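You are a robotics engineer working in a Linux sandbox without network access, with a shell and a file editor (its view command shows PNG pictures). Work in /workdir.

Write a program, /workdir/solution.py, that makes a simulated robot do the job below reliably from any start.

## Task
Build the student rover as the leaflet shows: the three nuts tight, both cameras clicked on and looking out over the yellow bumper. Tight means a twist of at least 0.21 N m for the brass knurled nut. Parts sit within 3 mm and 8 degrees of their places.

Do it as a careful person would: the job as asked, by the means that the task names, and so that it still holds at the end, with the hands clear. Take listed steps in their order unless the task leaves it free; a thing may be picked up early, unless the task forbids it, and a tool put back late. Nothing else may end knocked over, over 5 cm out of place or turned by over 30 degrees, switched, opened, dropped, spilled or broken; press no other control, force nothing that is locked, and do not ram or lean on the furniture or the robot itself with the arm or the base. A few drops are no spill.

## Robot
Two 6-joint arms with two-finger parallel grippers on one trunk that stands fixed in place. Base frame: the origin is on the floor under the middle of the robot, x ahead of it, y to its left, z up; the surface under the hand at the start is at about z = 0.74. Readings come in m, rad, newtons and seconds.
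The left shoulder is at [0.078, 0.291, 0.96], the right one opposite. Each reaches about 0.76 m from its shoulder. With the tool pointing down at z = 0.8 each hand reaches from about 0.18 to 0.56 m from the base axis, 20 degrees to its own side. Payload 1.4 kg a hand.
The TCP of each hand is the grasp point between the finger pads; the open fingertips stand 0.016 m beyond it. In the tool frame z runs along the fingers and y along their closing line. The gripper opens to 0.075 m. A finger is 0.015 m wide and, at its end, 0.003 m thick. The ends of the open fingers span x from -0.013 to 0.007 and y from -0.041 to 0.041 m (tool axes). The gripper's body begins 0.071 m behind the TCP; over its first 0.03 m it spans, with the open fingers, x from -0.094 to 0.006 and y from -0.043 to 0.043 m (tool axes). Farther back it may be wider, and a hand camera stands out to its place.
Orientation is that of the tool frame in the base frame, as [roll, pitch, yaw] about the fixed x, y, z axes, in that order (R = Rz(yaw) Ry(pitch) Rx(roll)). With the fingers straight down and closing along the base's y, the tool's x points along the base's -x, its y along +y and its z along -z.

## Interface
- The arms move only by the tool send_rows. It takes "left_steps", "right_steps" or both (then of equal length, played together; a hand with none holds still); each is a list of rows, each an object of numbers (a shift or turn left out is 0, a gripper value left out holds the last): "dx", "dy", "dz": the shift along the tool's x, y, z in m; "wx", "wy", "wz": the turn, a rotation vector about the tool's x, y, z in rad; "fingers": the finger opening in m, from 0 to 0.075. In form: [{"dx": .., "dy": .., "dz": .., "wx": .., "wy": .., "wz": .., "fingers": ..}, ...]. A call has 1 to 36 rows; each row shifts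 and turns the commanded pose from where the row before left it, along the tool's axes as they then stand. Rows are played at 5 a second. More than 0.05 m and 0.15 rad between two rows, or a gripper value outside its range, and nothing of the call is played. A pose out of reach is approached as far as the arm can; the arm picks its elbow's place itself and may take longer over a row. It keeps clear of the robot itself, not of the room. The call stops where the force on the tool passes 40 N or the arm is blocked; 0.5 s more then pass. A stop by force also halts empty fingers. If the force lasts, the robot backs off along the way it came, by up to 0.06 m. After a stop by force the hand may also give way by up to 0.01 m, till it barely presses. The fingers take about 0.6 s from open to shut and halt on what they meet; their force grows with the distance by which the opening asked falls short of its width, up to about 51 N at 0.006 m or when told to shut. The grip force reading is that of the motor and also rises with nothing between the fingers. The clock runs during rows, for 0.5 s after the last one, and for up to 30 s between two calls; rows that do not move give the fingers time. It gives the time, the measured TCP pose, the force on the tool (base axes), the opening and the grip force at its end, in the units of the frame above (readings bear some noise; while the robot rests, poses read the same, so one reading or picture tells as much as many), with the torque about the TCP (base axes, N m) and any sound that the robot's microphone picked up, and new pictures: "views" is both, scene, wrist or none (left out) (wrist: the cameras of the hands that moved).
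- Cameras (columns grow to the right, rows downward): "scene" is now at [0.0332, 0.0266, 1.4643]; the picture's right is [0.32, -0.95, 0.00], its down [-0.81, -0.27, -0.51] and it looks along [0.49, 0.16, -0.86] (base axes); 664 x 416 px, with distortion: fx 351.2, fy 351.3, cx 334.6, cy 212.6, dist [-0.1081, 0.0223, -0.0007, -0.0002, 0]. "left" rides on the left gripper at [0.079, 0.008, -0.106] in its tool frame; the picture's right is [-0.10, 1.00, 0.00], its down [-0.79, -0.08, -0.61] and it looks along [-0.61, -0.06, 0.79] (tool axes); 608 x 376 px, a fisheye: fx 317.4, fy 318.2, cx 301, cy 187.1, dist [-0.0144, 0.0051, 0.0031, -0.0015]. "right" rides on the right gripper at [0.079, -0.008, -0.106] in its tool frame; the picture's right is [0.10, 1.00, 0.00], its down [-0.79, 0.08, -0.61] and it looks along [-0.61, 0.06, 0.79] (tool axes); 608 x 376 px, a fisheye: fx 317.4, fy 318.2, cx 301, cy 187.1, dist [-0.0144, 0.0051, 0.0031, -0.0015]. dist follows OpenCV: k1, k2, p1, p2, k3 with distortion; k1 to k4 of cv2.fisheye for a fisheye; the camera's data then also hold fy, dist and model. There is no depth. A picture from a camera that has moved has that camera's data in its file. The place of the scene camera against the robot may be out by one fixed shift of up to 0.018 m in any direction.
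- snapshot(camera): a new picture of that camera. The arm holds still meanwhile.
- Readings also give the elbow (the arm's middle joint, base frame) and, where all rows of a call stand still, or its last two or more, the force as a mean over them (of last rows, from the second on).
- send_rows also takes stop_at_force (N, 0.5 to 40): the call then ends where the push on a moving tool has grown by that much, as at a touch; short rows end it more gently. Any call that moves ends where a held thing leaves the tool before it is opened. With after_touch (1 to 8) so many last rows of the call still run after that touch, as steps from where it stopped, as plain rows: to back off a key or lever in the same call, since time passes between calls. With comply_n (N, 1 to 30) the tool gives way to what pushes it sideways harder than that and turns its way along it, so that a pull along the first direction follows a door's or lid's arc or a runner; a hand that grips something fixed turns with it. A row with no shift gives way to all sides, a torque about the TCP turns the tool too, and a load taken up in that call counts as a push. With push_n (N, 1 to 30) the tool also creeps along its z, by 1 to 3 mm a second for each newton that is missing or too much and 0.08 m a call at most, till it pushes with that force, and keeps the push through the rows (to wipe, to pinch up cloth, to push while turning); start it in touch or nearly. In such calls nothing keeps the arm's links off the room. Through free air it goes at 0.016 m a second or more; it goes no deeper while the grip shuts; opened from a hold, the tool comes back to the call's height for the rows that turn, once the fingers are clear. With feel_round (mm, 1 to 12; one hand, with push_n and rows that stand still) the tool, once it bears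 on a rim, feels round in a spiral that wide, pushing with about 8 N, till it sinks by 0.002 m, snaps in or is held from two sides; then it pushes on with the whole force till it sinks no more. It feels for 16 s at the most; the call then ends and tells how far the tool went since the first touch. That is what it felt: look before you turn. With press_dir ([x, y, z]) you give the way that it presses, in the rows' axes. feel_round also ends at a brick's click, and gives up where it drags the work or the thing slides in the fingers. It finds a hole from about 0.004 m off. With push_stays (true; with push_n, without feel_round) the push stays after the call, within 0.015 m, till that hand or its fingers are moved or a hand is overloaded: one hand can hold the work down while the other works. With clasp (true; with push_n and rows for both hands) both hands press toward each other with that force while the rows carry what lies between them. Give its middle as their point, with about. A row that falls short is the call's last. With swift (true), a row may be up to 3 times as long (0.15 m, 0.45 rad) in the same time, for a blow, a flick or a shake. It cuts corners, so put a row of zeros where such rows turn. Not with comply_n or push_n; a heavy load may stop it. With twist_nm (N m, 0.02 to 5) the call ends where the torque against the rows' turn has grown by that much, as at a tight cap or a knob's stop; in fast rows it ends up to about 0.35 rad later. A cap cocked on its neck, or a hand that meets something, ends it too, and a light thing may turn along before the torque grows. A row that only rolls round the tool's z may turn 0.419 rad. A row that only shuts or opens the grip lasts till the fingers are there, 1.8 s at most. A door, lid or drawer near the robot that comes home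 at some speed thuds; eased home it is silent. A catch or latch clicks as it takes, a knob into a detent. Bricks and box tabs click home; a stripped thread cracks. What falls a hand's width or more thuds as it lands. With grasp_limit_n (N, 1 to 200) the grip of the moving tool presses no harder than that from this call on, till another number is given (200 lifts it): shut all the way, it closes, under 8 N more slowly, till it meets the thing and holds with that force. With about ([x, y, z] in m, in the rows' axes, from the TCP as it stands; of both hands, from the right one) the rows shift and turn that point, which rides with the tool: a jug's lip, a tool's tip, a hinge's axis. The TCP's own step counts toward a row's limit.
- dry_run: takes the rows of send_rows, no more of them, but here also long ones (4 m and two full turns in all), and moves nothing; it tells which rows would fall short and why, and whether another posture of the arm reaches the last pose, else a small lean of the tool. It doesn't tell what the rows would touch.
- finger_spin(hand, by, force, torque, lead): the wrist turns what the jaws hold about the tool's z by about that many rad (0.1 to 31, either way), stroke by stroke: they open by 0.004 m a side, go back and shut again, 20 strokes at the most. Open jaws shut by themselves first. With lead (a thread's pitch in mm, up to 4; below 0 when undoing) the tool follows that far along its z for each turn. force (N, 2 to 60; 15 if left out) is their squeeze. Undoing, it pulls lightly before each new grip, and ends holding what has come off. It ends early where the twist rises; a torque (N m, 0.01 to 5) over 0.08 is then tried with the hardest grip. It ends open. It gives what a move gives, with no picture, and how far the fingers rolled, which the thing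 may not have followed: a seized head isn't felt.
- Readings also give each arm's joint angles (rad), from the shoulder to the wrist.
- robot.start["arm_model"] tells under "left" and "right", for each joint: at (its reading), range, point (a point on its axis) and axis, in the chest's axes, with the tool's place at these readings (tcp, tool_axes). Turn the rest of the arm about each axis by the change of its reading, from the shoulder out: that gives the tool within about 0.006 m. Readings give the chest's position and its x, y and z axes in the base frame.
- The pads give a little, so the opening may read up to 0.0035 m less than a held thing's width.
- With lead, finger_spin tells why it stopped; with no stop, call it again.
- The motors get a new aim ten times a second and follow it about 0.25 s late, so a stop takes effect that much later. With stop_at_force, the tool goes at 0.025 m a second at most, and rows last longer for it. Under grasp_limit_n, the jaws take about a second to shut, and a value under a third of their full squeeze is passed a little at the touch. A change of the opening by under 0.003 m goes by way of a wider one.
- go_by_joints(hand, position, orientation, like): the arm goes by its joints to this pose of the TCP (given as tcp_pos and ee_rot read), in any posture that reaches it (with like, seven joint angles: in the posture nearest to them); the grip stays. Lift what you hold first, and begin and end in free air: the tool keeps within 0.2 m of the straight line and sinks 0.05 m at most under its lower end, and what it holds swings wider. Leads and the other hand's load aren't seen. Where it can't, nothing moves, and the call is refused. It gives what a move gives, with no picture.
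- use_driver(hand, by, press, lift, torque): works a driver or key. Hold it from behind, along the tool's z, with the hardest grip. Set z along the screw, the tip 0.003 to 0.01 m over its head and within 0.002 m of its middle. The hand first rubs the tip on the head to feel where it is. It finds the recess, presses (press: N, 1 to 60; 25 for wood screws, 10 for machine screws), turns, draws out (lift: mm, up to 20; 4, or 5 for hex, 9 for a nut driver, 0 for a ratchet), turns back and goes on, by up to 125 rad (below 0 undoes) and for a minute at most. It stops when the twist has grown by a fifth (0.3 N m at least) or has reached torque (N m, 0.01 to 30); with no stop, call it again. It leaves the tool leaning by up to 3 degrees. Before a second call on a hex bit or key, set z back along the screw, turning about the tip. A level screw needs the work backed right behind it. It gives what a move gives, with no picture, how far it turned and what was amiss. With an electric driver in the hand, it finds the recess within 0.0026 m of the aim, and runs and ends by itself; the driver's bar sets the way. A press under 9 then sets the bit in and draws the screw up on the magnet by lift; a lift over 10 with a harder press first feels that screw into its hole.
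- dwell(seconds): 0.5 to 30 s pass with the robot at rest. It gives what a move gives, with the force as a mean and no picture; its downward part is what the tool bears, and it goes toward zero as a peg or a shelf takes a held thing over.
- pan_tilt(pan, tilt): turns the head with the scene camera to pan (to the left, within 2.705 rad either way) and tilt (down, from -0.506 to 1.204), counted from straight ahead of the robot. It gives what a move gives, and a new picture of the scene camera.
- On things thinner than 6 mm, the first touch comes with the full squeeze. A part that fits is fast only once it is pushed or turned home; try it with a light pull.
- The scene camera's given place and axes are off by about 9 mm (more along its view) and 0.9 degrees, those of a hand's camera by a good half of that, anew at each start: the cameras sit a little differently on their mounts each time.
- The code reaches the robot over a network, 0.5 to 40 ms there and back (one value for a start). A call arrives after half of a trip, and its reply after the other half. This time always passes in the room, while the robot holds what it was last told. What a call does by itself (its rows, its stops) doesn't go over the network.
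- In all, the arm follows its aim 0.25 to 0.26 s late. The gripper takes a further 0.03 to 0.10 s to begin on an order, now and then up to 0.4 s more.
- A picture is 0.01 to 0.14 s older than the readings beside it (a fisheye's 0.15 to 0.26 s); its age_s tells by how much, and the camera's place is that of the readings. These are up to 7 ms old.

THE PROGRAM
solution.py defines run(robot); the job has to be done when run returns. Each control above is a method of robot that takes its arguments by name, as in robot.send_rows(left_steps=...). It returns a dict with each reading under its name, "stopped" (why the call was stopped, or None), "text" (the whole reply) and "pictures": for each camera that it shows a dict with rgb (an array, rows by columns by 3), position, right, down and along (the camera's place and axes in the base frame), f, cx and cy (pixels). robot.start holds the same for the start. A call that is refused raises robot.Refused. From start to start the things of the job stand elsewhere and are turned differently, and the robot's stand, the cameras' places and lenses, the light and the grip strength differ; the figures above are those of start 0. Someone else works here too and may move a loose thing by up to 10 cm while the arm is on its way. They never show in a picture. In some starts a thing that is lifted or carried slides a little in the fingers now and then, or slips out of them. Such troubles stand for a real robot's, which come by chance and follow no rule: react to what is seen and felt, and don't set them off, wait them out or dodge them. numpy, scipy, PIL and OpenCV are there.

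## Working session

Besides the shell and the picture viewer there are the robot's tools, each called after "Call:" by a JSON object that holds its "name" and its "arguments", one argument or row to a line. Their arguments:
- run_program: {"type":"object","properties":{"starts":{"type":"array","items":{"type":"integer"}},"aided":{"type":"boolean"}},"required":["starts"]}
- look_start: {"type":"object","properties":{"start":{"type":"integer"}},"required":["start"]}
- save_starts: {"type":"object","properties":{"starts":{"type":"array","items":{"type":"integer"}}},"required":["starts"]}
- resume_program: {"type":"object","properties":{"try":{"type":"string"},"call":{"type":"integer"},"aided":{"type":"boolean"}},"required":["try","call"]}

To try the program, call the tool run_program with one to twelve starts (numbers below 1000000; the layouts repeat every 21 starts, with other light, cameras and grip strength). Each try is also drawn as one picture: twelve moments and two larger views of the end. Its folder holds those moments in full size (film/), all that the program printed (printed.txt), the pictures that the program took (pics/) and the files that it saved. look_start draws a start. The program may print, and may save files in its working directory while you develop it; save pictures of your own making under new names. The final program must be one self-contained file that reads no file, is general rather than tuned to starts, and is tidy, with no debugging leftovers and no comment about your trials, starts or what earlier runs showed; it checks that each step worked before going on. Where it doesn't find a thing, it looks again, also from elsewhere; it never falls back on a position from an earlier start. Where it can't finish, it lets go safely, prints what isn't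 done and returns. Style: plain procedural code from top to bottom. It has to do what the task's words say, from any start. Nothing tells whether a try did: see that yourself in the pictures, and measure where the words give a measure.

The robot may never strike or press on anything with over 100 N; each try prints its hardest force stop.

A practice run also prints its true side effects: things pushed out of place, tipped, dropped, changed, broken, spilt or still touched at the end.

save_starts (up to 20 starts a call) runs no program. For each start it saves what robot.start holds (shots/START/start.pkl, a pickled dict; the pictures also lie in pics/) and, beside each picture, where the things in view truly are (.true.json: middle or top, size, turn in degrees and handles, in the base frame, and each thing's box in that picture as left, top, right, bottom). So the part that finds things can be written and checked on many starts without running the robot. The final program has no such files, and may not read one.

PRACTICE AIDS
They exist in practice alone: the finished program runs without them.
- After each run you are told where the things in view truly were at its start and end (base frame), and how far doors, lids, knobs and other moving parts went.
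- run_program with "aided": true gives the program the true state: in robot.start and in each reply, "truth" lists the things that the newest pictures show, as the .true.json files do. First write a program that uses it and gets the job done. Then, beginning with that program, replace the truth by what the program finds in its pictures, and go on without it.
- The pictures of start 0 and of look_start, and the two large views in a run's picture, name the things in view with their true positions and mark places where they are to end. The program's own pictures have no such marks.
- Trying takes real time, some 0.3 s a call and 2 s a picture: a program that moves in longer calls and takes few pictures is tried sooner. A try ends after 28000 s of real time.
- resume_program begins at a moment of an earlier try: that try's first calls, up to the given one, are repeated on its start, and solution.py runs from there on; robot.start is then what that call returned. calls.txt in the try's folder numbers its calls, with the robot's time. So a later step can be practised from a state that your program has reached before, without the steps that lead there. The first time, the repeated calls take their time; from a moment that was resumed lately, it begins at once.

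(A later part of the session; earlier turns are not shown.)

```bash
cd /workdir && cat src/c_shape.py
```

```text
# ---------------------------------------------------------------- shapes, in mm
# A part's origin is the middle of its underside; lenses, ports and bumper face its -x.

DARK, LIGHT, ANY = (-.58, -.58, -.58), (.58, .58, .58), (0, 0, 0)
BLUE, GREY, RED, YELLOW = (-.72, 0, .69), (-.85, -.2, .5), (.6, -.65, -.45), (.5, .2, -.85)
BEIGE, BLACK, SLATE, SILVER, BRASS = (148, 133, 108), (42, 40, 38), (62, 62, 62), (150, 146, 138), (150, 103, 26)
RODS = ((58, 0), (-30, 75), (-30, -75))
PEGS = (75, 25, -25)
PLATES = ('base', 'rack', 'plywood deck', 'top deck')
STICKS = ('short post', 'long post', 'mast')
ROUND = STICKS + ('nut',)
EITHER_WAY = ('battery', 'crossbar')


def circle(r, x=0, y=0, n=32):
    a = np.arange(n) * 2 * pi / n
    return np.c_[x + r * np.cos(a), y + r * np.sin(a)]


def oblong(a, b, x=0, y=0, r=0):
    """Outline of an a by b rectangle with corners of radius r."""
    return np.array([(x + sx * (a / 2 - r) + r * cos(t), y + sy * (b / 2 - r) + r * sin(t))
                     for k, (sx, sy) in enumerate(((1, 1), (-1, 1), (-1, -1), (1, -1)))
                     for t in (k + np.linspace(0, 1, 6 if r else 1)) * pi / 2])


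def level(outline, z):
    return np.c_[outline, np.full(len(outline), float(z))]


def front(outline, x):
    return level(outline, x)[::-1, [2, 0, 1]]


def prism(outline, z0, z1):
    return np.vstack([level(outline, z0), level(outline, z1)])


def turned(profile, x=0, y=0, n=32):
    return np.vstack([level(circle(r, x, y, n), z) for r, z in profile])


def rounded_box(a, b, z0, z1, r):
    steps = [(r * (1 - cos(t)), r * (1 - sin(t))) for t in np.linspace(0, pi / 2, 4)]
    return np.vstack([prism(oblong(a - 2 * i, b - 2 * i, r=r - i), z0 + k, z1 - k) for i, k in steps])


def solid(points, colour=BLACK, tone=ANY, weight=1.0):
    """A convex body. Its outline counts with this weight; tone tells how its inside differs from the outside."""
    hull = ConvexHull(np.asarray(points, float) * MM)
    points = hull.points[hull.vertices]
    middle = (points.min(0) + points.max(0)) / 2
    planes = hull.equations[np.unique(hull.equations.round(5), axis=0, return_index=True)[1]]
    return dict(points=points, planes=planes, middle=middle, radius=norm(points - middle, axis=1).max(),
                facets=hull.points[hull.simplices], colour=colour, tone=tone, weight=weight)


def patch(points, colour=BLACK, tone=DARK, weight=1.0):
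    """A patch on a surface, given counter-clockwise as seen from outside."""
    points = np.asarray(points, float) * MM
    return dict(points=points, normal=np.linalg.svd(points - points.mean(0))[2][2], colour=colour, tone=tone, weight=weight)


def hole_below(r, y=0):
    return telling(patch(level(circle(r, 0, y), 0), None, weight=0), 1)


def telling(body, weight):
    """Give a body another weight for telling which way up a fallen part lies."""
    return dict(body, telling=weight)


def tray(a, b, x, y, z0, z1, tone=LIGHT):
    """Four chamfered walls round an a by b floor."""
    rings = np.array([level(oblong(a + 2 * out, b + 2 * out, x, y), z)
                      for out, z in ((2.95, z1), (1.25, z1), (.2, z1 - 1.8), (0, z0), (3, z0))])
    return [solid(np.vstack(rings[:, [i - 1, i]]), SLATE, weight=0) for i in range(4)] + [
        patch(rings[0], None, tone), patch(rings[1], None, -np.array(tone), .5), patch(rings[2], None, DARK, .5)]


def deck(colour, tone):
    half = [(74.3, 31.8), (1.9, 94), (-41.5, 94), (-65.4, 61.6)]
    plate = solid(prism(np.array(half + [(x, -y) for x, y in half]), 0, 6), colour, tone)
    return [plate] + [patch(level(circle(4.9, x, y), 6), None, ANY) for x, y in RODS]


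def part_models():
    angles = np.radians(np.linspace(128, 232, 30))
    bumper = np.c_[np.cos(angles), np.sin(angles)] * 110.7
    base = [solid(turned([(106, 4), (109.6, 8), (109.6, 51.8), (106.1, 55)], n=96), BLACK, DARK, .5),
            patch(np.vstack([level(bumper, 21.8), level(bumper[::-1], 45)]), (135, 100, 20), (.75, .55, -.35))]
    base += tray(66.8, 34.8, -12, 32, 55, 66.1) + tray(66.8, 34.8, -12, -32, 55, 66.1)
    base += [solid(turned([(3.9, 55), (3.9, 169.5), (3.2, 171)], x, y), SLATE, weight=.5) for x, y in RODS]
    ply = deck((182, 142, 96), ANY) + tray(48.8, 74.8, -7.8, 0, 6, 17, ANY)
    ply += [patch(level(oblong(54.8, 80.8, -7.8), 6), None), patch(level(oblong(48.8, 74.8, -7.8), 6), None, LIGHT)]
    top = deck((58, 55, 48), DARK) + tray(24.8, 88.8, -43.9, 0, 6, 12.4)
    for y in (40, -40):
        top += [solid(prism(circle(10, 14, y), 6, 20), SLATE, weight=0),
                patch(level(circle(10, 14, y), 20), None, LIGHT), patch(level(circle(4.45, 14, y), 20))]
    computer = [solid(rounded_box(48, 74, 0, 28, 3.3), SILVER)]
    computer += [patch(level(oblong(32, 3.2, 0, 6.5 * i), 28), (90, 87, 80), weight=.5) for i in range(-4, 5)]
    computer += [patch(front(oblong(13, 7, 6 + 16.7 * i, 19), -24)) for i in (-1, 0, 1)]
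    crossbar = [solid(prism(oblong(20, 104, r=10), 0, 13.5), (155, 42, 35), RED),
                telling(solid(turned([(3.5, 13.5), (4, 20), (3.4, 22), (1.6, 23.6)]), SILVER, weight=.3), 2)]
    crossbar += [body for y in (40, -40) for body in (patch(level(circle(4.55, 0, y), 13.5)), hole_below(4.55, y))]
    battery = [solid(rounded_box(65.5, 33.6, 0, 30, 3), (48, 98, 155), BLUE)]
    for side, (a, b) in itertools.product((1, -1), ((7.7, 10.1), (-1, -1), (-6.7, -8.4), (-11, -9.2))):
        letter = np.array([(-12.4, a - .7), (-12.4, a + .7), (-19, b + .7), (-19, b - .7)]) * side
        battery.append(telling(patch(level(letter, 30), None, LIGHT, 0), 1))
    stereo = [solid(rounded_box(23.8, 88, 0, 26, 3), BLACK, DARK)]
    for y, outer, inner in ((-30.1, 7.15, 4.95), (0, 4.7, 3.1), (30.1, 7.15, 4.95)):
        stereo += [patch(front(circle(outer, y, 15.7), -11.9), SLATE, LIGHT), patch(front(circle(inner, y, 15.7), -11.9))]
    plate = oblong(92.2, 194.3, r=6.3)
    rack = [solid(prism(plate, 0, 14), (100, 98, 98), GREY), patch(level(plate, 14), None, ANY, .01)]
    rack += [solid(prism(circle(3.6, x, y, 8), 14, 28), None, weight=.01) for x in (-26, 26) for y in PEGS]
    return {
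        'base': base, 'plywood deck': ply, 'top deck': top, 'computer': computer, 'crossbar': crossbar,
        'battery': battery,
        'nut': [solid(prism(circle(8), 0, 4), BRASS, weight=0), solid(prism(circle(13.37), 4, 16), BRASS, YELLOW),
                patch(level(circle(13.1), 16), None, LIGHT, .5), patch(level(circle(4.6), 16)),
                hole_below(4.6)],
        'white camera': [solid(prism(circle(10.9), 0, 10), BLACK, DARK),
                         solid(rounded_box(26.2, 44.2, 9.9, 34.2, 6.4), (205, 198, 182)),
                         patch(front(circle(5.65, 0, 21.9), -13.1))],
        'black camera': stereo,
        'rack': rack,
        'short post': [solid(prism(circle(7.9), 0, 40), (22, 22, 20), DARK), patch(level(circle(5.1), 40)),
                       patch(level(circle(7.9), 40), None, LIGHT, .5), hole_below(5.1)],
        'long post': [solid(prism(circle(7.95), 0, 55), (128, 122, 114)), patch(level(circle(4.4), 55)),
                      hole_below(4.4)],
        'mast': [solid(prism(circle(6.47), 12, 82), SILVER),
                 solid(turned([(3.2, 0), (4, 2), (4, 92), (3.2, 94)]), SILVER)]}


def finger_model(side):
    """One finger, in the tool's axes with the fingers shut."""
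    outline = [(-33.4, 0, -23.5), (-6.15, 0, 16), (6.5, 0, 16), (6.5, 2.8, 16), (6.5, 7.65, -10.8), (6.5, 24.1, -50.2),
               (6.5, 24.1, -64)]
    sections = [level(np.array([(6.3, .6), (6.3, y), (x, y), (x, .6)]), z)
                for x, y, z in ((-6, 2.7, 16), (-25, 7.5, -11), (-47, 19, -38), (-70, 23.7, -50), (-94, 23.7, -66))]
    pieces = [np.vstack(pair) for pair in zip(sections, sections[1:])] + [prism(oblong(100, 24, -44, 12), -66, -55)]
    return [patch(np.array(outline) * (1, side, 1))] + [solid(piece * (1, side, 1), weight=0) for piece in pieces]


def stalk_model(side):
    """A hand's camera and the bar that carries it."""
    bar = np.vstack([front(oblong(11, 11, y * side, z), x) for x, y, z in ((-15, 2, -120), (85, 8.5, -115))])
    return [solid(bar), solid(prism(oblong(28, 23, 85, 8.5 * side), -128, -99))]


MODEL = part_models()
MODEL.update({
    'finger+': finger_model(1), 'finger-': finger_model(-1),
    'palm': [solid(prism(oblong(100, 86, -44), -90, -62), weight=0),
             solid(prism(circle(29, -44, 0, 12), -195, -90), weight=0)],
    'left stalk': stalk_model(1), 'right stalk': stalk_model(-1)})


def skin(bodies, spacing):
    """Points all over the surface of the bodies."""
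    points = []
    for a, b, c in np.vstack([body['facets'] for body in bodies if 'facets' in body]):
        a, b, c = min((a, b, c), (b, c, a), (c, a, b), key=lambda t: norm(t[1] - t[2]))
        across = np.linspace(b, c, 2 + int(1.5 * norm(c - b) / spacing))
        points.append(np.linspace(a, across, 2 + int(1.5 * norm(b - a) / spacing)).reshape(-1, 3))
    points = np.vstack(points)
    points = points[np.argsort(-norm(points - points.mean(0), axis=1))]
    return points[np.unique((points / spacing).round() @ (1, 1e3, 1e6), return_index=True)[1]]


SKIN = {kind: skin(bodies, (7 if kind == 'palm' else 4) * MM) for kind, bodies in MODEL.items()}
```

```bash
cd /workdir && cat src/d_see.py
```

```text
# ---------------------------------------------------------------- where things are

POSE, PARENT = {}, {}  # each frame's pose in its parent frame; without a parent, in the robot's base frame
LOST = {}  # the things that have to be found, each with where it was last
UPSET = set()  # those of them that may have fallen over


def kind_of(name):
    return name.split('#')[0]


def chain(name):
    return [] if name is None else [name] + chain(PARENT.get(name))


def place(name):
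    return np.eye(4) if name is None else place(PARENT.get(name)) @ POSE[name]


def attach(name, parent, T=None):
    """Let a thing ride on another frame, at T or else where it is now."""
    POSE[name] = inv(place(parent)) @ place(name) if T is None else T
    PARENT[name] = parent


def lose(name, upset):
    """Take a thing off the table, in thought, till it is found again."""
    LOST.setdefault(name, place(name)[:2, 3])
    UPSET.update([name] * upset)
    attach(name, None, standing(0, 0))


def things(root=None):
    """Every thing with a shape, or those that ride on root."""
    return [name for name in POSE if kind_of(name) in MODEL and (root is None or root in chain(name))]


def loose_things():
    return [name for name in things() if PARENT.get(name) is None and name not in LOST]


def within(*spreads):
    """Information matrix for these spreads: mm along, then degrees about x, y and z."""
    return np.diag((np.repeat(spreads, 6 // len(spreads)) * np.repeat([MM, pi / 180], 3)) ** -2.)


def upright(name, info):
    """Information given in the base's axes, turned into those of a thing."""
    R = block_diag(*[place(name)[:3, :3]] * 2)
    return R.T @ info @ R


def flat(name, mm, deg):
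    """Freedom for a thing to slide and turn on what it lies on."""
    return {name: upright(name, within(mm, mm, .02, .01, .01, deg))}


# ---------------------------------------------------------------- fitting edges

def project(view, X):
    k = view['dist']
    if view['model'] == 'fisheye':
        r = np.hypot(X[..., 0], X[..., 1]) + 1e-12
        angle = np.arctan2(r, X[..., 2])
        s = np.minimum(angle, 1.3) ** 2
        scale = angle * (1 + s * (k[0] + s * (k[1] + s * (k[2] + s * k[3])))) / r
        x, y = X[..., 0] * scale, X[..., 1] * scale
    else:
        a, b = X[..., 0] / X[..., 2], X[..., 1] / X[..., 2]
        s = a * a + b * b
        scale = 1 + s * (k[0] + s * (k[1] + s * k[4]))
        x = a * scale + 2 * k[2] * a * b + k[3] * (s + 2 * a * a)
        y = b * scale + 2 * k[3] * a * b + k[2] * (s + 2 * b * b)
    return np.stack([view['f'] * x + view['cx'], view['fy'] * y + view['cy']], -1)


def as_view(picture, camera):
    smooth = cv2.GaussianBlur(np.asarray(picture['rgb'], np.float32), (0, 0), .6)
    strip = cv2.blur(smooth, (1, 4))[::4]
    grain = max(1.0, np.median(norm(strip[:, 2:] - strip[:, :-2], axis=2)))
    return dict(picture, frame=camera + ' camera', smooth=smooth, grain=grain)


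def in_picture(view, X, uv):
    rows, columns = view['smooth'].shape[:2]
    return (uv > 4).all(-1) & (uv < (columns - 5, rows - 5)).all(-1) & (X[..., 2] > .53 * norm(X, axis=-1))


def hidden(view, X, names):
    """Which of the points X (camera frame) lie behind one of the named things."""
    out, far = np.zeros(len(X), bool), norm(X, axis=1)
    camera = place(view['frame'])
    for name in names:
        T = inv(place(name)) @ camera
        eye, ways = T[:3, 3], X @ T[:3, :3].T
        if name == view['frame'].replace('camera', 'stalk'):
            continue
        for body in MODEL[kind_of(name)]:
            if 'planes' not in body:
                continue
            middle = body['middle'] - eye
            near = np.flatnonzero(~out & (middle @ middle - (ways @ middle / far) ** 2 < (body['radius'] + .002) ** 2))
            if len(near):
                rate = ways[near] @ body['planes'][:, :3].T
                room = -.1 * MM - body['planes'][:, :3] @ eye - body['planes'][:, 3]
                t = room / np.where(np.abs(rate) < 1e-12, 1e-12, rate)
                out[near] |= np.maximum(np.where(rate < 0, t, 0).max(1), 0) < np.where(rate >= 0, t, 1).min(1).clip(max=1)
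    return out


def edges(view, names, covers=None):
    """Points along those edges of the named things that the view should show, or None."""
    to_camera, found = inv(place(view['frame'])), []
    for name in names:
        T, carried = to_camera @ place(name), 'grip' in map(kind_of, chain(name))
        for body in MODEL[kind_of(name)]:
            weight = body.get('telling', body['weight']) if 'explained' in view else body['weight']
            if not weight:
                continue
            V = carry(T, body['points'])
            ahead = V.mean(0) / norm(V.mean(0))
            if ahead[2] < .2 or (V @ ahead).min() < .01:
                continue
            if 'planes' in body:
                spread = (V / (V @ ahead)[:, None])[:, :2].astype(np.float32)
                V = V[cv2.convexHull(spread, returnPoints=False)[:, 0]]
            elif 'finger' not in name and abs(T[:3, :3] @ body['normal'] @ ahead) < .2:
                continue
            uv = project(view, V)
            step, hop = np.roll(V, -1, 0) - V, np.roll(uv, -1, 0) - uv
            sense = np.sign(np.sum(uv[:, 0] * hop[:, 1] - uv[:, 1] * hop[:, 0]))
            run = np.append(0, np.cumsum(norm(hop, axis=1) + 1e-9))
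            count = max(6, int(run[-1] / 3))
            at = np.interp((np.arange(count) + .5) * run[-1] / count, run, np.arange(len(run)))
            i = at.astype(int)
            over_black = carried and 'planes' in body and body['tone'] == DARK
            found.append((V[i] + step[i] * (at - i)[:, None], sense * step[i],
                          np.tile(ANY if over_black else body['tone'], (count, 1)),
                          np.full(count, weight), np.full(count, name)))
    if not found:
        return None
    E = dict(zip(('X', 'along', 'tone', 'weight', 'owner'), map(np.concatenate, zip(*found))))
    E['uv'] = project(view, E['X'])
    way = project(view, E['X'] + E['along'] * 1e-3) - E['uv']
    E['normal'] = way[:, ::-1] * (1, -1) / (norm(way, axis=1)[:, None] + 1e-18)
    keep = np.flatnonzero(in_picture(view, E['X'], E['uv']))
    if 'explained' in view:
        keep = keep[view['explained'][tuple(E['uv'][keep, ::-1].round().astype(int).T)] == 0]
    keep = keep[~hidden(view, E['X'][keep], covers or things())]
    return {key: column[keep] for key, column in E.items()} if len(keep) else None


def match(view, E, reach):
    """Where along each point's normal the picture has edges of the right tone, and how clear they are (0 to 1)."""
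    offsets = np.arange(-reach - 3, reach + 3.1, .5)
    n, profile = E['normal'][:, None], 0
    for aside in (-1, 0, 1):
        at = (E['uv'][:, None] + n * offsets[:, None] + aside * n[..., ::-1] * (1, -1)).astype(np.float32)
        profile = profile + cv2.remap(view['smooth'], at, None, cv2.INTER_CUBIC, borderMode=cv2.BORDER_REPLICATE) / 3
    own = profile[:, :-4] - profile[:, 4:]
    drop, count = own.copy(), np.ones((len(own), 1, 1), np.float32)
    for step in (1, -1):
        joined = (norm(np.roll(E['uv'], step, 0) - E['uv'], axis=1) < 4) & (norm(np.roll(n, step, 0) - n, axis=2)[:, 0] < .7)
        drop[joined] += np.roll(own, step, 0)[joined]
        count[joined] += 1
    drop /= count
    contrast = norm(drop, axis=2)
    strength = np.where(E['tone'].any(1)[:, None], np.einsum('ndc,nc->nd', drop, E['tone']).clip(0), contrast)
    a, b, c = strength[:, :-2], strength[:, 1:-1], strength[:, 2:]
    peak = (b > a) & (b >= c) & (b > view['grain']) & (b > .25 * cv2.dilate(contrast, np.ones((1, 11)))[:, 1:-1])
    clear = peak * (.6 * b ** 2 / (b ** 2 + (2 * view['grain']) ** 2) + .45 * b / (b + 20))
    where = offsets[3:-3] + .25 * peak * (a - c) / np.minimum(a - 2 * b + c, -1e-6)
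    where -= .6 * (own.sum(2) / (profile[:, :-4] + profile[:, 4:]).sum(2).clip(1))[:, 1:-1]  # light bleeds into dark
    best = np.argsort(-clear, axis=1)[:, :2 + int(reach / 5)]
    return np.take_along_axis(where, best, 1), np.take_along_axis(clear, best, 1)


def slopes(view, E, frames):
    """How each edge point moves along its normal, in pixels, per twist of each frame."""
    g = np.stack([np.sum((project(view, E['X'] + d) - E['uv']) * E['normal'], 1) for d in np.eye(3) * 1e-6], 1) * 1e6
    J, owners = np.zeros((len(g), 6 * len(frames))), np.unique(E['owner'])
    for k, frame in enumerate(frames):
        sign = np.isin(E['owner'], [name for name in owners if frame in chain(name)]) - 1. * (frame in chain(view['frame']))
        if sign.any():
            T = inv(place(frame)) @ place(view['frame'])
            local = g @ T[:3, :3].T
            J[:, 6 * k:6 * k + 6] = np.c_[local, np.cross(carry(T, E['X']), local)] * sign[:, None]
    return J


def fit(views, names, free, guesses=40, centres=None):
    """Move the frames in free {frame: information on its pose} till the edges of the named things fit the views.

    Many guesses are tried at first, so that no edge is taken for its neighbour. Returns the frames' covariance.
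    """
    centres = {**{frame: POSE[frame] for frame in free}, **(centres or {})}
    info = block_diag(*free.values())
    H, scatter = info[None], np.linalg.cholesky(np.linalg.inv(info))
    for stage, count in enumerate((guesses, guesses // 4, 1, 1)):
        seen = [(view, E) for view, E in ((view, edges(view, names)) for view in views) if E]
        if not seen or not count:
            continue
        J = np.vstack([slopes(view, E, free) for view, E in seen])
        blur = np.concatenate([np.hypot(.55, .15 * MM * view['f'] / norm(E['X'], axis=1)) for view, E in seen])
        weight = np.concatenate([E['weight'] for _, E in seen]) * .27 / blur
        off = np.concatenate([twist(inv(centres[frame]) @ POSE[frame]) for frame in free])
        x = np.random.default_rng(stage).normal(size=(count, len(off))) @ scatter.T
        x *= np.linspace(0, 1, count)[:, None] ** .5 * (.4 if stage else 1.7)
        reach = int(np.clip(np.percentile(np.abs(x @ J.T), 97) + 3, 3, 36))
        where, clear = map(np.vstack, zip(*(match(view, E, reach) for view, E in seen)))
        for width in (max(4, reach / 4), 3, 2, 1.5, 1, 1) if count > 1 else (1.5, 1, 1):
            miss = np.float32(where - (x @ J.T)[..., None])
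            near = np.float32(clear) * np.exp(-.5 * (miss / np.float32(width * blur[:, None])).clip(-9, 9) ** 2)
            miss, near = np.take_along_axis(miss, near.argmax(2)[..., None], 2)[..., 0], near.max(2)
            score = near @ weight - .5 * np.sum((x + off) @ info * (x + off), 1)
            w = near * weight / (width * blur ** 2)
            H = (J.T * w[:, None]) @ J + info
            x = x + np.linalg.solve(H, ((w * miss) @ J - (x + off) @ info)[..., None])[..., 0]
        for frame, step in zip(free, x[score.argmax()].reshape(-1, 6)):
            POSE[frame] = POSE[frame] @ untwist(step)
    return np.linalg.inv(H[0])


def tally(views, names):
    """How many of the things' edge points the views confirm, and how many they should show."""
    confirmed, expected = 0, 0
    for view in views:
        E = edges(view, names)
        if E:
            where, clear = match(view, E, 2)
            blur = np.hypot(.8, .25 * MM * view['f'] / norm(E['X'], axis=1))
            confirmed += E['weight'] @ (clear * np.exp(-.5 * (where / blur[:, None]) ** 2)).max(1)
            expected += E['weight'].sum()
    return confirmed, expected


def agreement(views, names):
    confirmed, expected = tally(views, names)
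    return confirmed / (expected + 3)


def evidence(views, names):
    """Above zero, the views speak for the things being where they are thought to be; below zero, against it."""
    confirmed, expected = tally(views, names)
    return confirmed - .38 * expected


def sightings(view, names, span):
    """The likeliest shifts of the things across the picture, within span pixels, as turns about the camera."""
    E = edges(view, names)
    if not E:
        return []
    soft = cv2.GaussianBlur(view['smooth'], (0, 0), .8)
    slope = [np.pad(cv2.Sobel(soft, -1, dx, 1 - dx) / 4, ((span, span), (span, span), (0, 0))) for dx in (1, 0)]
    size = 2 * span + 1
    score = np.zeros((size, size), np.float32)
    for i in range(0, len(E['uv']), 1 + len(E['uv']) // 300):
        (u, v), (nx, ny), tone = E['uv'][i].round().astype(int), np.float32(E['normal'][i]), np.float32(E['tone'][i])
        gx, gy = (g[v:v + size, u:u + size] for g in slope)
        across, along = gx * nx + gy * ny, gx * ny - gy * nx
        if tone.any():
            s = (-across @ tone - np.abs(along @ tone)).clip(0) ** 2
        else:
            s = ((across ** 2 - 3 * along ** 2) @ np.ones(3, np.float32)).clip(0)
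        score += E['weight'][i] * s / (s + (2 * view['grain']) ** 2)
    score = cv2.GaussianBlur(score, (0, 0), 1)
    v, u = np.nonzero((score == cv2.dilate(score, np.ones((7, 7)))) & (score > .7 * score.max()))
    middle = E['X'].mean(0)
    rate = (project(view, middle + np.cross(np.eye(3) * 1e-4, middle)) - project(view, middle)).T * 1e4
    return [untwist(np.r_[0, 0, 0, np.linalg.pinv(rate) @ (u[i] - span, v[i] - span)]) for i in np.argsort(-score[v, u])[:4]]


# ---------------------------------------------------------------- searching the table

CELL = 2.5 * MM
FAR = 0.62  # beyond this x, the table is hardly within reach


def tints(rgb, table):
    """Brightness and hue against the table's colour."""
    ratio = (np.asarray(rgb) / table).clip(0, 1.6)
    return np.float32((ratio - 1) @ np.array([(.33, .33, .33), (1.8, -1.8, 0), (-.7, -.7, 1.4)]).T)


def stamp(names, eye, middle, half):
    """The things in their colours, as the eye sees them against the table round middle; the last layer is a mask."""
    image = np.zeros((2 * half + 1, 2 * half + 1, 4), np.float32)
    for name in names:
        T = place(name)
        for body in MODEL[kind_of(name)]:
            if body['colour']:
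                V = carry(T, body['points']) - eye
                cast = eye[:2] + V[:, :2] * (TABLE - eye[2]) / V[:, 2:].clip(max=-.005)
                outline = np.int32(((cast - middle) / CELL + half) * 16)
                if 'planes' in body:
                    areas = (cv2.convexHull(outline), .75), (cv2.convexHull(outline[V[:, 2] > V[:, 2].max() - .004]), 1)
                else:
                    areas = [(outline, 1)] * (cv2.contourArea(outline, True) > 0)
                for area, light in areas:
                    cv2.fillPoly(image, [area], tints(np.multiply(body['colour'], light), BEIGE).tolist() + [1], shift=4)
    return image


def table_colour(view):
    X = carry(inv(place(view['frame'])), level(np.mgrid[.27:.7:.006, -.18:.62:.006].reshape(2, -1).T, TABLE))
    u, v = project(view, X[in_picture(view, X, project(view, X))]).astype(int).T
    colours = np.vstack([view['smooth'][v, u], BEIGE])
    return np.median(colours[colours.sum(1) >= .75 * np.percentile(colours.sum(1), 80)], axis=0)


def table_map(view, middle, half, known):
    """The tints of the table round middle as from straight above, less shade and the known things."""
    camera, table = place(view['frame']), table_colour(view)
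    cells = (np.mgrid[-half:half + 1, -half:half + 1].T * CELL).reshape(-1, 2)
    X = carry(inv(camera), level(cells + middle, TABLE)).reshape(2 * half + 1, -1, 3)
    uv = project(view, X)
    seen = in_picture(view, X, uv) * (1 - stamp(known, camera[:3, 3], middle, half)[..., 3])
    rgb = cv2.remap(view['smooth'], np.float32(uv), None, cv2.INTER_LINEAR)
    image = tints(rgb, table)
    bare = seen * (np.abs(image) < (.4, .15, .1)).all(2)
    shade = cv2.GaussianBlur(image[..., 0] * bare, (0, 0), 9) / (cv2.GaussianBlur(bare, (0, 0), 9) + .05)
    return tints(rgb, table * (1 + shade[..., None])) * seen[..., None]


def search(view, name, spots, radius):
    """Poses on the table, within radius of the spots, where the view has the thing's colours; the best first."""
    eye, kind, before = place(view['frame'])[:3, 3], kind_of(name), POSE[name]
    half, found = int((norm(SKIN[kind], axis=1).max() + .03) / CELL), []
    size = half + int(radius / CELL)
    for spot in spots:
        image = table_map(view, spot, size, [other for other in things() if name not in chain(other)])
        energy = (image ** 2).sum(2)
        for yaw in [0] if kind in ROUND else range(-180, 180, 12):
            POSE[name] = standing(*spot, yaw)
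            layers = stamp(things(name), eye, spot, half)
            pattern, mask = cv2.GaussianBlur(layers[..., :3], (0, 0), .7), cv2.dilate(layers[..., 3], np.ones((9, 9)))
            score = 2 * cv2.matchTemplate(image, pattern, cv2.TM_CCORR) / (
                cv2.matchTemplate(energy, mask, cv2.TM_CCORR) + (pattern ** 2).sum() + 1e-3)
            _, top, _, at = cv2.minMaxLoc(score)
            x, y = spot + (np.array(at) + half - size) * CELL
            found.append((top - .06 * (abs(yaw) > 90) - 3 * max(0, x - FAR), standing(x, y, yaw)))
    POSE[name] = before
    return sorted(found, key=lambda one: -one[0])


def find(view, name, spots, radius):
    """Put the thing where it best fits the view, if it is seen anywhere near the spots."""
    before, tried, best = POSE[name], [], (1.1, None)
    for colour, T in search(view, name, spots, radius):
        if len(tried) == 8 or colour < max(.4, best[0] - 1):
            break
        if all(norm(gap(T, other)[:3]) > .015 or norm(gap(T, other)[3:]) > .1 for other in tried):
            tried.append(T)
            POSE[name] = T
            fit([view], things(name), flat(name, 4, 5), 20)
            best = max(best, (colour + agreement([view], things(name)), POSE[name]), key=lambda one: one[0])
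    POSE[name] = before if best[1] is None else best[1]
    return best[1] is not None


# ---------------------------------------------------------------- searching for what has fallen

def main_body(kind):
    return max((body for body in MODEL[kind] if 'planes' in body), key=lambda body: np.ptp(body['points'], axis=0).prod())


def middle_of(kind):
    return main_body(kind)['middle']


def bottom(kind, T):
    return carry(T, SKIN[kind])[:, 2].min()


def rests(kind):
    """The ways in which a thing can lie or lean, as poses over the point under its middle."""
    sides = [turn(), turn(y=90), turn(y=180), turn(y=-90), turn(x=90), turn(x=-90)]
    if kind in ROUND:
        sides = sides[:3] + [turn(y=102)] if kind == 'nut' else sides[:2] + [turn(y=75)]
    elif kind == 'crossbar':
        sides[3:] = turn(y=25), turn(x=65)
    elif kind in PLATES:
        sides = sides[:1]
    body = main_body(kind)['points'] if kind in STICKS else SKIN[kind]
    return [pose(None, -np.append(carry(T, middle_of(kind))[:2], carry(T, body)[:, 2].min())) @ T for T in sides]


def on_surface(xy, but):
    """The points at these places on the table, or on the highest plate over it."""
    points = level(xy, TABLE)
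    for name in set(PLATES) & set(POSE) - {but}:
        plate, T = MODEL[name][0], place(name)
        local = level(carry(inv(T), points)[:, :2], plate['middle'][2])
        over = (local @ plate['planes'][:, :3].T + plate['planes'][:, 3] < 0).all(1)
        points[over, 2] = points[over, 2].clip(carry(T, plate['points'])[:, 2].max())
    return points


def keep_for_search(view, frame):
    """Fix a hand's view where it was taken, and blank out in it what the known things account for."""
    blank, E = np.zeros(view['smooth'].shape[:2], np.uint8), edges(view, things())
    if E:
        blank[tuple(E['uv'][:, ::-1].round().astype(int).T)] = 1
    for name in things():
        X = carry(inv(place(view['frame'])) @ place(name), SKIN[kind_of(name)])
        X = X[X[:, 2] > .5 * norm(X, axis=1)]
        if len(X) and name not in PLATES and 'stalk' not in name:
            cv2.fillConvexPoly(blank, cv2.convexHull(np.int32(project(view, X).round())), 1)
    attach(frame, None, place(view['frame']))
    return dict(view, frame=frame, explained=cv2.dilate(blank, np.ones((5, 5))), table=table_colour(view))


def edge_maps(view):
    """How strong the unexplained edges are near each pixel, for each of twelve directions."""
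    gx, gy = (cv2.Sobel(cv2.GaussianBlur(view['smooth'], (0, 0), .8), -1, dx, 1 - dx) / 4 for dx in (1, 0))
    maps = []
    for angle in np.arange(12) * pi / 12:
        s = ((gx * cos(angle) + gy * sin(angle)) ** 2 - 6 * (gx * sin(angle) - gy * cos(angle)) ** 2).sum(2).clip(0)
        s = np.float32(s / (s + (3 * view['grain']) ** 2 + 60)) * (1 - view['explained'])
        maps.append(cv2.GaussianBlur(cv2.dilate(s, np.ones((3, 3))), (0, 0), 1.5))
    return np.pad((maps - .7 * np.mean(maps, 0))[:, 1:-1, 1:-1], ((0, 0), (1, 1), (1, 1)))


def off_colour(view, name):
    """How far the picture's colour is from the thing's own, where the thing should show."""
    body = main_body(kind_of(name))
    X = carry(inv(place(view['frame'])) @ place(name), body['points'][::1 + len(body['points']) // 40])
    X = X.mean(0) + (X - X.mean(0)) * np.resize((.2, .45, .7), len(X))[:, None]
    uv = project(view, X)
    u, v = uv[in_picture(view, X, uv) & ~hidden(view, X, set(things()) - {name})].astype(int).T
    own = tints(body['colour'], BEIGE)
    miss = (tints(view['smooth'][v, u], view['table']) - own) / (1 + norm(own[1:]))
    return np.median(norm(miss * (.4 if body['colour'][0] > 120 else 1, 1, 1), axis=1)) if len(u) else 0


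def rummage(view, name, spot):
    """Poses near spot, lying on any side, in which a lost thing would account for edges in the view."""
    kind, camera, maps, found = kind_of(name), place(view['frame']), edge_maps(view), []
    cells = np.mgrid[-.045:.045:.003, -.045:.045:.003].reshape(2, -1).T
    for tile in spot + np.mgrid[-.135:.14:.09, -.135:.14:.09].reshape(2, -1).T:
        points = on_surface(tile + cells, name)
        shifts = (points - points.mean(0))[:, None] @ camera[:3, :3]
        for side, rest in enumerate(rests(kind)):
            count = 1 if kind in ROUND and abs(rest[2, 2]) > .9 else int(norm(carry(rest, SKIN[kind])[:, :2], axis=1).max() / .0008)
            for yaw in np.arange(count) * 360 / count:
                POSE[name] = pose(None, points.mean(0)) @ turn(z=yaw) @ rest
                E = edges(view, [name], [name])
                if E:
                    some = slice(0, None, 1 + len(E['X']) // 40)
                    u, v = project(view, E['X'][some] + shifts).round().astype(int).T
                    way = np.round(np.arctan2(*E['normal'][some].T[::-1]) / pi * 12).astype(int) % 12
                    score = maps[way[:, None], v.clip(0, maps.shape[1] - 1), u.clip(0, maps.shape[2] - 1)].sum(0)
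                    found.append((score.max() / (len(way) + 3), side, pose(None, points[score.argmax()]) @ turn(z=yaw) @ rest))
    chosen = []
    for _, side, POSE[name] in sorted(found, key=lambda one: -one[0])[:400]:
        middle = carry(POSE[name], middle_of(kind))
        crowd = sum(side == other and norm(middle - at) < .015 for other, at, _ in chosen)
        if len(chosen) < 20 and crowd < 3 and middle[0] < FAR + .035 and off_colour(view, name) < .33:
            chosen.append((side, middle, POSE[name]))
    return [T for _, _, T in chosen]
```

```bash
cd /workdir && cat src/e_move.py src/f_look.py
```

```text
# ---------------------------------------------------------------- moving
# The joints stick, so the arms are steered joint by joint, with each command leading its joint by the friction.

LIVE = {}  # the robot, and its newest readings
AIM = {}  # the joint angles that each arm was last told
LEAD = {hand: np.outer((-1, 1), (3.5, 22, 15, 15, 11, 10)) * 1e-3 for hand in HANDS}  # going down, going up
USUAL_KICK = np.array([(16, 46, 28, 22, 15, 13), (13, 34, 24, 16, 17, 13)]) * 1e-3  # a pulse that just frees a joint
KICK = {hand: USUAL_KICK.copy() for hand in HANDS}
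DRIFT = {hand: np.zeros(6) for hand in HANDS}  # where the tool was last seen, against the arm model
HEARD = set()  # the sounds that the microphone picked up
TRUNK = [.172, .92]  # the robot keeps its hands beyond this x or above this z
OPEN = 0.075


def read_tool(hand):
    return pose(Rotation.from_euler('xyz', LIVE[hand + '_ee_rot']).as_matrix(), LIVE[hand + '_tcp_pos'])


def joints(hand):
    return solve(hand, read_tool(hand))


def opening(hand):
    return LIVE[hand + '_width']


def held(hand):
    return next((name for name in things(hand) if kind_of(name) in PARTS), None)


def take_in(reply):
    """Note the readings; return the pictures as views."""
    LIVE.update(reply)
    HEARD.update(sound for sound in ('snap', 'click', 'crack') if sound in str(reply.get('heard')))
    for hand in HANDS:
        POSE[hand] = moved(tool_at(hand, joints(hand)), DRIFT[hand])
        for side, sign in (('+', 1), ('-', -1)):
            attach(f'finger{side}#{hand}', hand, shift(y=sign * opening(hand) / 2 / MM))
    return [as_view(picture, camera) for camera, picture in (reply.get('pictures') or {}).items()]


def snap(camera):
    return as_view(LIVE['robot'].snapshot(camera=camera)['pictures'][camera], camera)


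def check_stop(hand):
    if LIVE['stopped'] or 'out of reach' in LIVE['text']:
        AIM[hand] = joints(hand)
        TRUNK[0] += .005 * ("robot's body" in LIVE['text'])
        if 'left the tool' in str(LIVE['stopped']) and held(hand):
            lose(held(hand), True)
        raise Trouble(f'the {hand} arm stopped: {LIVE["stopped"] or "out of reach"}')


def play(hand, aims, fingers=None, rest=0, **options):
    """Command these joint angles in turn, then stand still for some rows."""
    rows, T = [], links(hand, AIM[hand])[0]
    for aim in aims:
        x = gap(T, links(hand, aim)[0])
        for q in np.linspace(AIM[hand], aim, 2 + int(max(norm(x[:3]) / .045, norm(x[3:]) / .14)))[1:]:
            T, before = links(hand, q)[0], T
            rows.append(dict(zip(('dx', 'dy', 'dz', 'wx', 'wy', 'wz'), twist(inv(before) @ T).tolist())))
        AIM[hand] = aim
    rows += [{} for _ in range(rest)]
    if fingers is not None:
        rows[0]['fingers'] = float(np.clip(fingers, 0, OPEN))
    for first in range(0, len(rows), 36):
        take_in(LIVE['robot'].send_rows(**{hand + '_steps': rows[first:first + 36]}, **options))
        check_stop(hand)


def settle(hand):
    """Tell the arm its aim outright, since many small steps add up to an error."""
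    T = links(hand, AIM[hand])[0]
    try:
        take_in(LIVE['robot'].go_by_joints(hand=hand, position=T[:3, 3].tolist(), like=LIVE[hand + '_joint angles'],
                                           orientation=Rotation.from_matrix(T[:3, :3]).as_euler('xyz').tolist()))
    except LIVE['robot'].Refused:
        note('REFUSED')
        play(hand, [], rest=1)
    check_stop(hand)


def slack(hand):
    """The aim at which the arm stays where it is and gives way alike to all sides."""
    return joints(hand) + LEAD[hand].mean(0)


def steer(hand, path, free_air=True, **options):
    """Make the joints follow a path; in free air, learn their friction from where they end."""
    last, travel, aims = joints(hand), np.zeros(6), []
    for q in path:
        step = np.where(np.abs(q - last) > .002, q - last, 0)
        last, travel = last + step, np.where(step * travel < 0, step, travel + step)
        aims.append(q + np.choose(np.sign(travel).astype(int) + 1, (LEAD[hand][0], LEAD[hand].mean(0), LEAD[hand][1])))
    play(hand, aims, **options)
    if free_air:
        for j in np.flatnonzero(np.abs(travel) > .04):
            LEAD[hand][int(travel[j] > 0), j] += .12 * np.clip(path[-1][j] - joints(hand)[j], -.012, .012)


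def outward(hand, T):
    out = (T[:3, 3] - FOOT[hand]) * (1, 1, 0)
    return out / norm(out)


def reach_for(hand, T):
    """Joint angles for the tool at T. It is pitched up a little where the elbow would be too straight to steer."""
    for pitch in np.arange(0, .12, .003):
        q = joints_for(hand, moved(T, np.r_[0, 0, 0, np.cross(outward(hand, T), (0, 0, pitch))] - DRIFT[hand]))
        if q[2] > .58 and q[3] < HIGH[3] - .02:
            break
    return q


def eased(length):
    """Shares of a way that is so many rows long, slowing down at the end."""
    steps = np.r_[.6, np.ones(int(length)), .5, .25]
    return np.cumsum(steps) / steps.sum()


def line(hand, A, B, pace=.02):
    x = gap(A, B)
    path = [reach_for(hand, moved(A, x * share)) for share in eased(max(norm(x[:3]), .25 * norm(x[3:])) / pace)]
    if min(map(leeway, path)) < 0:
        raise Trouble(f'the {hand} arm cannot reach {B[:3, 3].round(3)}')
    return path


def slide(hand, T, pace=.02, **options):
    steer(hand, line(hand, POSE[hand], T, pace), **options)


def withdraw(hand, up, back=0):
    """Raise the hand and draw it back along its fingers, by so many mm or as far as the arm can."""
    steer(hand, [reach_for(hand, raised(POSE[hand], up * MM * s) @ shift(z=-back * s)).clip(LOW, HIGH)
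                 for s in eased((up + back) / 12)], free_air=False, rest=1)


def press(hand, point, force):
    """Push down at point with this many newtons for a moment, the joints staying where they are."""
    _, places, axes = links(hand, joints(hand))
    point = carry(read_tool(hand) @ inv(POSE[hand]), point)
    aim = slack(hand) - np.cross(axes, point - places)[:, 2] * force / STIFFNESS
    ramp = list(np.linspace(slack(hand), aim.clip(LOW, HIGH), 4))
    try:
        play(hand, ramp[1:] + ramp[-1:] + ramp[::-1], rest=2)
    except Trouble:
        note('press stop', LIVE['stopped'])
        if 'blocked' not in str(LIVE['stopped']):
            raise


def trim(hand, goal, point, tolerance, tries=4, loose_shoulder=0.0):
    """Tap the joints toward the angles goal, till the tool is within tolerance (mm, degrees) at point."""
    for count in range(tries):
        q = joints(hand)
        _, places, axes = links(hand, q)
        J = np.vstack([np.cross(axes, point - places).T, axes.T])
        spread = np.linalg.inv(within(*tolerance)) + np.outer(J[:, 1], J[:, 1]) * loose_shoulder ** 2
        W = J.T @ np.linalg.solve(spread, J)
        best = (goal - q) @ W @ (goal - q) - 1, None
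        for used in itertools.chain(*(itertools.combinations(range(6), n) for n in range(1, 7))):
            used, step = list(used), np.zeros(6)
            noise = W.diagonal()[used] * np.array([1, 2, 1.5, 1, 1, 1])[used] ** 2
            step[used] = np.linalg.solve(W[np.ix_(used, used)] + np.diag(noise) * .15 ** 2, W[used] @ (goal - q))
            left = goal - q - step
            cost = left @ W @ left + noise @ (.0005 ** 2 + (.15 * step[used]) ** 2)
            best = min(best, (cost, step), key=lambda one: one[0])
        step = best[1]
        if step is None:
            return count
        way, rest = (step > 0).astype(int), slack(hand)
        gain = np.array([.6, .8, .7, .5, .45, .5])
        play(hand, [rest, rest + np.sign(step) * KICK[hand][way, range(6)] + step / gain, rest + step])
        if q[2] < 1.15:
            settle(hand)
        short = (step - joints(hand) + q) * np.sign(step)
        KICK[hand][way, range(6)] += np.clip(.4 * short / gain / (1 + np.abs(step) / .01), -.004, .002)
        KICK[hand] = KICK[hand].clip(.7 * USUAL_KICK, 1.25 * USUAL_KICK)
    return tries


# ---------------------------------------------------------------- keeping clear

def obstacles(*but):
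    """Points on all things, but for those that ride on these frames."""
    return np.vstack([carry(place(name), SKIN[kind_of(name)]) for name in things() if set(but).isdisjoint(chain(name))])


@functools.lru_cache
def hand_points(hand, width):
    """The hand's surface in the tool's axes, less the very ends of the fingers."""
    points = np.vstack([SKIN['finger+'][::2] + (0, width / 2, 0), SKIN['finger-'][::2] - (0, width / 2, 0),
                        SKIN['palm'][::2], SKIN[hand + ' stalk'][::2]])
    return points[points[:, 2] < 4 * MM]


def clearance(tree, T, points):
    points = carry(T, points)
    trunk = np.maximum(points[:, 0] - TRUNK[0], points[:, 2] - TRUNK[1])
    return min(tree.query(points, distance_upper_bound=.03)[0].min(), points[:, 2].min() - TABLE, trunk.min(), .03)


def overhead(hand, T, height):
    """Joint angles with the tool over T at this height, drawn in and pitched up as far as the arm needs."""
    out = outward(hand, T)
    for step in range(30):
        x = np.r_[(0, 0, height - T[2, 3]) - out * .006 * step, np.cross(out, (0, 0, .012 * step))]
        q = joints_for(hand, moved(T, x - DRIFT[hand]), exact=False)
        if leeway(q) > .02 and q[2] > .6:
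            break
    return q.clip(LOW + .02, HIGH - .02)


def travel(hand, T, **options):
    """Go up, across and down to T, as high as it takes to keep clear."""
    tree, points, load = cKDTree(obstacles(hand)), hand_points(hand, OPEN)[::3], held(hand)
    if load:
        points = np.vstack([points, carry(POSE[load], SKIN[kind_of(load)][::1 + len(SKIN[kind_of(load)]) // 500])])
    start, best = POSE[hand], (-1, None)
    ends = [(end[:3, 3], clearance(tree, end, points)) for end in (start, T)]
    DRIFT[hand] = DRIFT[hand] * (norm(gap(start, T)[:3]) < .08)
    if leeway(reach_for(hand, T)) < 0:
        raise Trouble(f'the {hand} arm cannot reach {T[:3, 3].round(3)}')
    for height in np.arange(min(start[2, 3], T[2, 3], 1.1), 1.17, .035):
        corners = [joints(hand)] + [overhead(hand, start, z) for z in np.arange(height, start[2, 3] + .001, -.04)[::-1]]
        corners += [overhead(hand, T, z) for z in np.arange(height, T[2, 3] + .001, -.04)] + [reach_for(hand, T)]
        hops = [gap(links(hand, a)[0], links(hand, b)[0]) for a, b in zip(corners, corners[1:])]
        run = np.cumsum([0] + [max(norm(x[:3]) / .035, norm(x[3:]) / .11) + 1e-6 for x in hops])
        path = np.array([np.interp(eased(run[-1]) * run[-1], run, column) for column in np.array(corners).T]).T
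        margin = 1
        for q in np.vstack([path, (path[1:] + path[:-1]) / 2]):
            at = tool_at(hand, q)
            needed = min([.025] + [.6 * free + .25 * norm(at[:3, 3] - end) for end, free in ends])
            margin = min(margin, clearance(tree, at, points) - needed + .003)
            if margin < best[0]:
                break
        best = max(best, (margin, path), key=lambda one: one[0])
        if margin >= 0:
            break
    steer(hand, best[1], rest=1, **options)
    settle(hand)


def park(hand):
    T = standing(.44, .44, 0, 1.12) @ pointing(20, 50) if hand == 'left' else standing(.45, -.4, 0, 1.12) @ pointing(-14, 50)
    if norm(gap(POSE[hand], T)[:3]) > .03:
        travel(hand, T)


def park_both():
    for hand in HANDS[::-1]:
        park(hand)


# ---------------------------------------------------------------- looking and calibrating

SIGHTS = {hand: [] for hand in HANDS}  # joint readings, with where the tool was seen to be
TABLE_SPOTS = np.mgrid[.34:.7:.22, -.12:.7:.22].reshape(2, -1).T


def stated_pose(view):
    axes = np.array([view['right'], view['down'], view['along']]).T
    return pose(Rotation.from_matrix(axes).as_matrix(), view['position'])


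def turn_head(aside):
    """Look at the table, or so many radians to the left of its middle."""
    scene = take_in(LIVE['robot'].pan_tilt(pan=.35 + aside, tilt=1.0))[0]
    POSE['scene camera'] = stated_pose(scene)
    return scene


def refit(views, names, frame, info, guesses):
    """Fit one frame, with more freedom if the views ask for it. Returns whether they did."""
    start, best = POSE[frame], (-1, None, 0)
    for level_, width in enumerate((1, 5)):
        if best[0] < .66 and (guesses or not level_):
            POSE[frame] = start
            fit(views, names, {frame: info / width ** 2}, guesses * width)
            confirmed, expected = tally(views, names)
            best = max(best, ((confirmed - 4 * level_) / (expected + 3) - .1 * level_, POSE[frame], level_),
                       key=lambda one: one[0])
    POSE[frame] = best[1]
    return best[2] > 0


def measure(views, roots, loose=None, guesses=30):
    """Fit the hands that took the views, and the things on roots; loose gives more freedom to some frames."""
    loose, centres = loose or {}, dict(POSE)
    hands = {PARENT[view['frame']]: within(1, .25) for view in views}
    names = sorted({name for root in roots for name in things(root)})
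    steady = [name for name in names if not set(chain(name)) & set(loose)]
    jobs = [([view], steady, hand, hands[hand] / 2, guesses) for view, hand in zip(views, hands)]
    for job in jobs + [(views, things(frame), frame, loose[frame], 2 * guesses) for frame in loose]:
        if refit(*job):
            note('WIDE', job[2], twist(inv(centres[job[2]]) @ POSE[job[2]]) * 1e3)
            centres[job[2]] = POSE[job[2]]
    fit(views, names, {**hands, **{root: flat(root, .7, .5)[root] for root in roots if PARENT.get(root) is None}, **loose}, 0, centres)
    for hand in hands:
        DRIFT[hand] = gap(tool_at(hand, joints(hand)), POSE[hand])


def likeliest(views, name, guesses):
    """Fit each guess at a thing's pose to the views and keep the best; returns its evidence."""
    best = -np.inf, POSE[name]
    for POSE[name] in guesses:
        far = refit(views, [name], name, upright(name, within(4, 4, .6, 1.2, 1.2, 5)), 16)
        best = max(best, (evidence(views, [name]) - 4 * far, POSE[name]), key=lambda one: one[0])
    POSE[name] = best[1]
    return best[0]


def recognise(views, name, spot, guesses):
    """Find a lost thing near spot in these views, whichever way up it lies; returns whether it is there."""
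    kind = kind_of(name)
    if likeliest(views, name, guesses + [T for view in views for T in rummage(view, name, spot)]) < 0:
        return False
    middle = pose(None, middle_of(kind))
    twins = [POSE[name] @ middle @ pose(R) @ inv(middle) for R in Rotation.create_group('O').as_matrix()]
    floor = on_surface([carry(POSE[name], middle_of(kind))[:2]], name)[0, 2]
    twins = [raised(T, floor - bottom(kind, T)) for T in twins if lean(T) < 120 or kind not in STICKS + PLATES]
    score = likeliest(views, name, [POSE[name]] + twins)
    return score > 8 and agreement(views, [name]) > .46 and np.median([off_colour(view, name) for view in views]) < .3


def neighbours(hand, count=6):
    return sorted(loose_things(), key=lambda name: norm(gap(POSE[hand], POSE[name])[:2]) - .15 * (name == 'base'))[:count]


def calibrate(hand):
    """Fit the arm's offsets to all that its camera has seen."""
    sights = SIGHTS[hand][:6] + SIGHTS[hand][6:][-14:]
    angles = [q + SAG * weight_torque(hand, q) for q, _ in sights]
    usual = np.array([10, 12, 12, 50, 40, 50, 12, 10, 6]) * 1e-3

    def misses(x):
        offsets = x * usual
        gaps = [gap(pose(None, offsets[6:]) @ links(hand, q + offsets[:6])[0], T) for q, (_, T) in zip(angles, sights)]
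        return np.append(gaps / np.repeat([.001, .004], 3), x)

    BIAS[hand] = least_squares(misses, BIAS[hand] / usual, loss='soft_l1', f_scale=2, max_nfev=8).x * usual
    DRIFT[hand] = gap(tool_at(hand, joints(hand)), POSE[hand])


def take_bearings(hand, T):
    """Look from T and find from the things in view where the hand truly is."""
    travel(hand, tool_at(hand, overhead(hand, T, T[2, 3])))
    view, roots = snap(hand), loose_things()
    names = [name for root in roots for name in things(root)]
    before, camera, best = dict(POSE), place(view['frame']), (0, None)
    for roll in (0, 4, -4):
        POSE.update(before)
        POSE[hand] = camera @ turn(z=roll) @ inv(POSE[view['frame']])
        for swing in sightings(view, names, 40 if SIGHTS[hand] else 90):
            POSE.update(before)
            POSE[hand] = camera @ turn(z=roll) @ inv(swing) @ inv(POSE[view['frame']])
            fit([view], names, {hand: within(12, 12, 6, 2, 2, 2)}, 12)
            fit([view], things('base'), {hand: within(6, 1.4)}, 12)
            for root in roots[1:]:
                fit([view], things(root), flat(root, 4, 3), 24)
            fit([view], names, {hand: within(6, 1.4), **{root: flat(root, 4, 3)[root] for root in roots}, **flat('base', .7, .5)}, 0,
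                {root: before[root] for root in roots})
            best = max(best, (agreement([view], names), dict(POSE)), key=lambda one: one[0])
            if best[0] > .6:
                break
        if best[0] > .6:
            break
    POSE.update(best[1] if best[0] > .45 else before)
    DRIFT[hand] = np.zeros(6)
    if best[0] > .45:
        for root in roots:
            fit([view], things(root), flat(root, 4, 3))
        if not SIGHTS['left']:
            correction = pose(None, gap(POSE[hand], before[hand])[:3] * (1, 1, 0))
            POSE.update({name: correction @ POSE[name] for name in roots + [hand]})
        SIGHTS[hand].append((joints(hand), POSE[hand]))
        calibrate(hand)
    return best[0]


def find_on_table(scene, name):
    """Find a thing in the head camera's view, standing as it should; returns whether it is there."""
    return find(scene, name, [LOST[name]], .13) or find(scene, name, TABLE_SPOTS, .115)


def survey(robot):
    """Park the arms, find the parts, and calibrate cameras and arms."""
    LIVE['robot'] = robot
    views = take_in(robot.start)
    for hand in HANDS:
        AIM[hand] = joints(hand)
        attach('palm#' + hand, hand, np.eye(4))
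        attach(hand + ' stalk', hand, np.eye(4))
        view = next(view for view in views if view['frame'] == hand + ' camera')
        attach(view['frame'], hand, inv(read_tool(hand)) @ stated_pose(view))
    for hand in HANDS:
        park(hand)
        play(hand, [], fingers=OPEN, rest=1)
        view = snap(hand)
        fit([view], ['finger+#' + hand, 'finger-#' + hand], {view['frame']: within(5, 5, 8, .5, .5, .5)}, 100)
    for name in ('base', 'top deck', 'plywood deck', 'battery#0', 'battery#1', 'rack', 'crossbar', 'computer',
                 'black camera', 'nut#0', 'nut#1', 'nut#2', 'white camera'):
        POSE[name], LOST[name] = standing(0, 0), TABLE_SPOTS.mean(0)
    for i, y in enumerate(PEGS):
        attach(f'short post#{i}', 'rack', shift(-26, y, 14))
        attach(f'long post#{i}', 'rack', shift(26, y, 14))
    for i, x in enumerate((-26, 26)):
        attach(f'mast#{i}', 'rack', shift(x, -75, 2))
    for aside in (0, -.3, .3):
        if LOST:
            scene = turn_head(aside)
            for name in list(LOST):
                if find(scene, name, TABLE_SPOTS, .115):
                    del LOST[name]
    if 'base' in LOST or 'rack' in LOST:
        raise Trouble('the base or the rack of posts was not found')
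    for hand, root, outlooks in (
            ('left', 'base', ((-40, 0, 1.0, -5, 15), (-60, 170, .98, 10, 15), (-30, -120, .98, -30, 30), (-90, -220, .9, -20, 20))),
            ('right', 'rack', ((-130, 0, .96, 40, 20), (-130, 110, 1.0, 70, 35), (-170, -40, .88, 10, 10)))):
        for x, y, z, yaw, pitch in outlooks:
            take_bearings(hand, standing(*POSE[root][:2, 3], 0, z) @ shift(x, y) @ pointing(yaw, pitch))
        park(hand)
    fit([turn_head(0)], [name for root in loose_things() for name in things(root)], {'scene camera': within(12, .8)}, 100)
```

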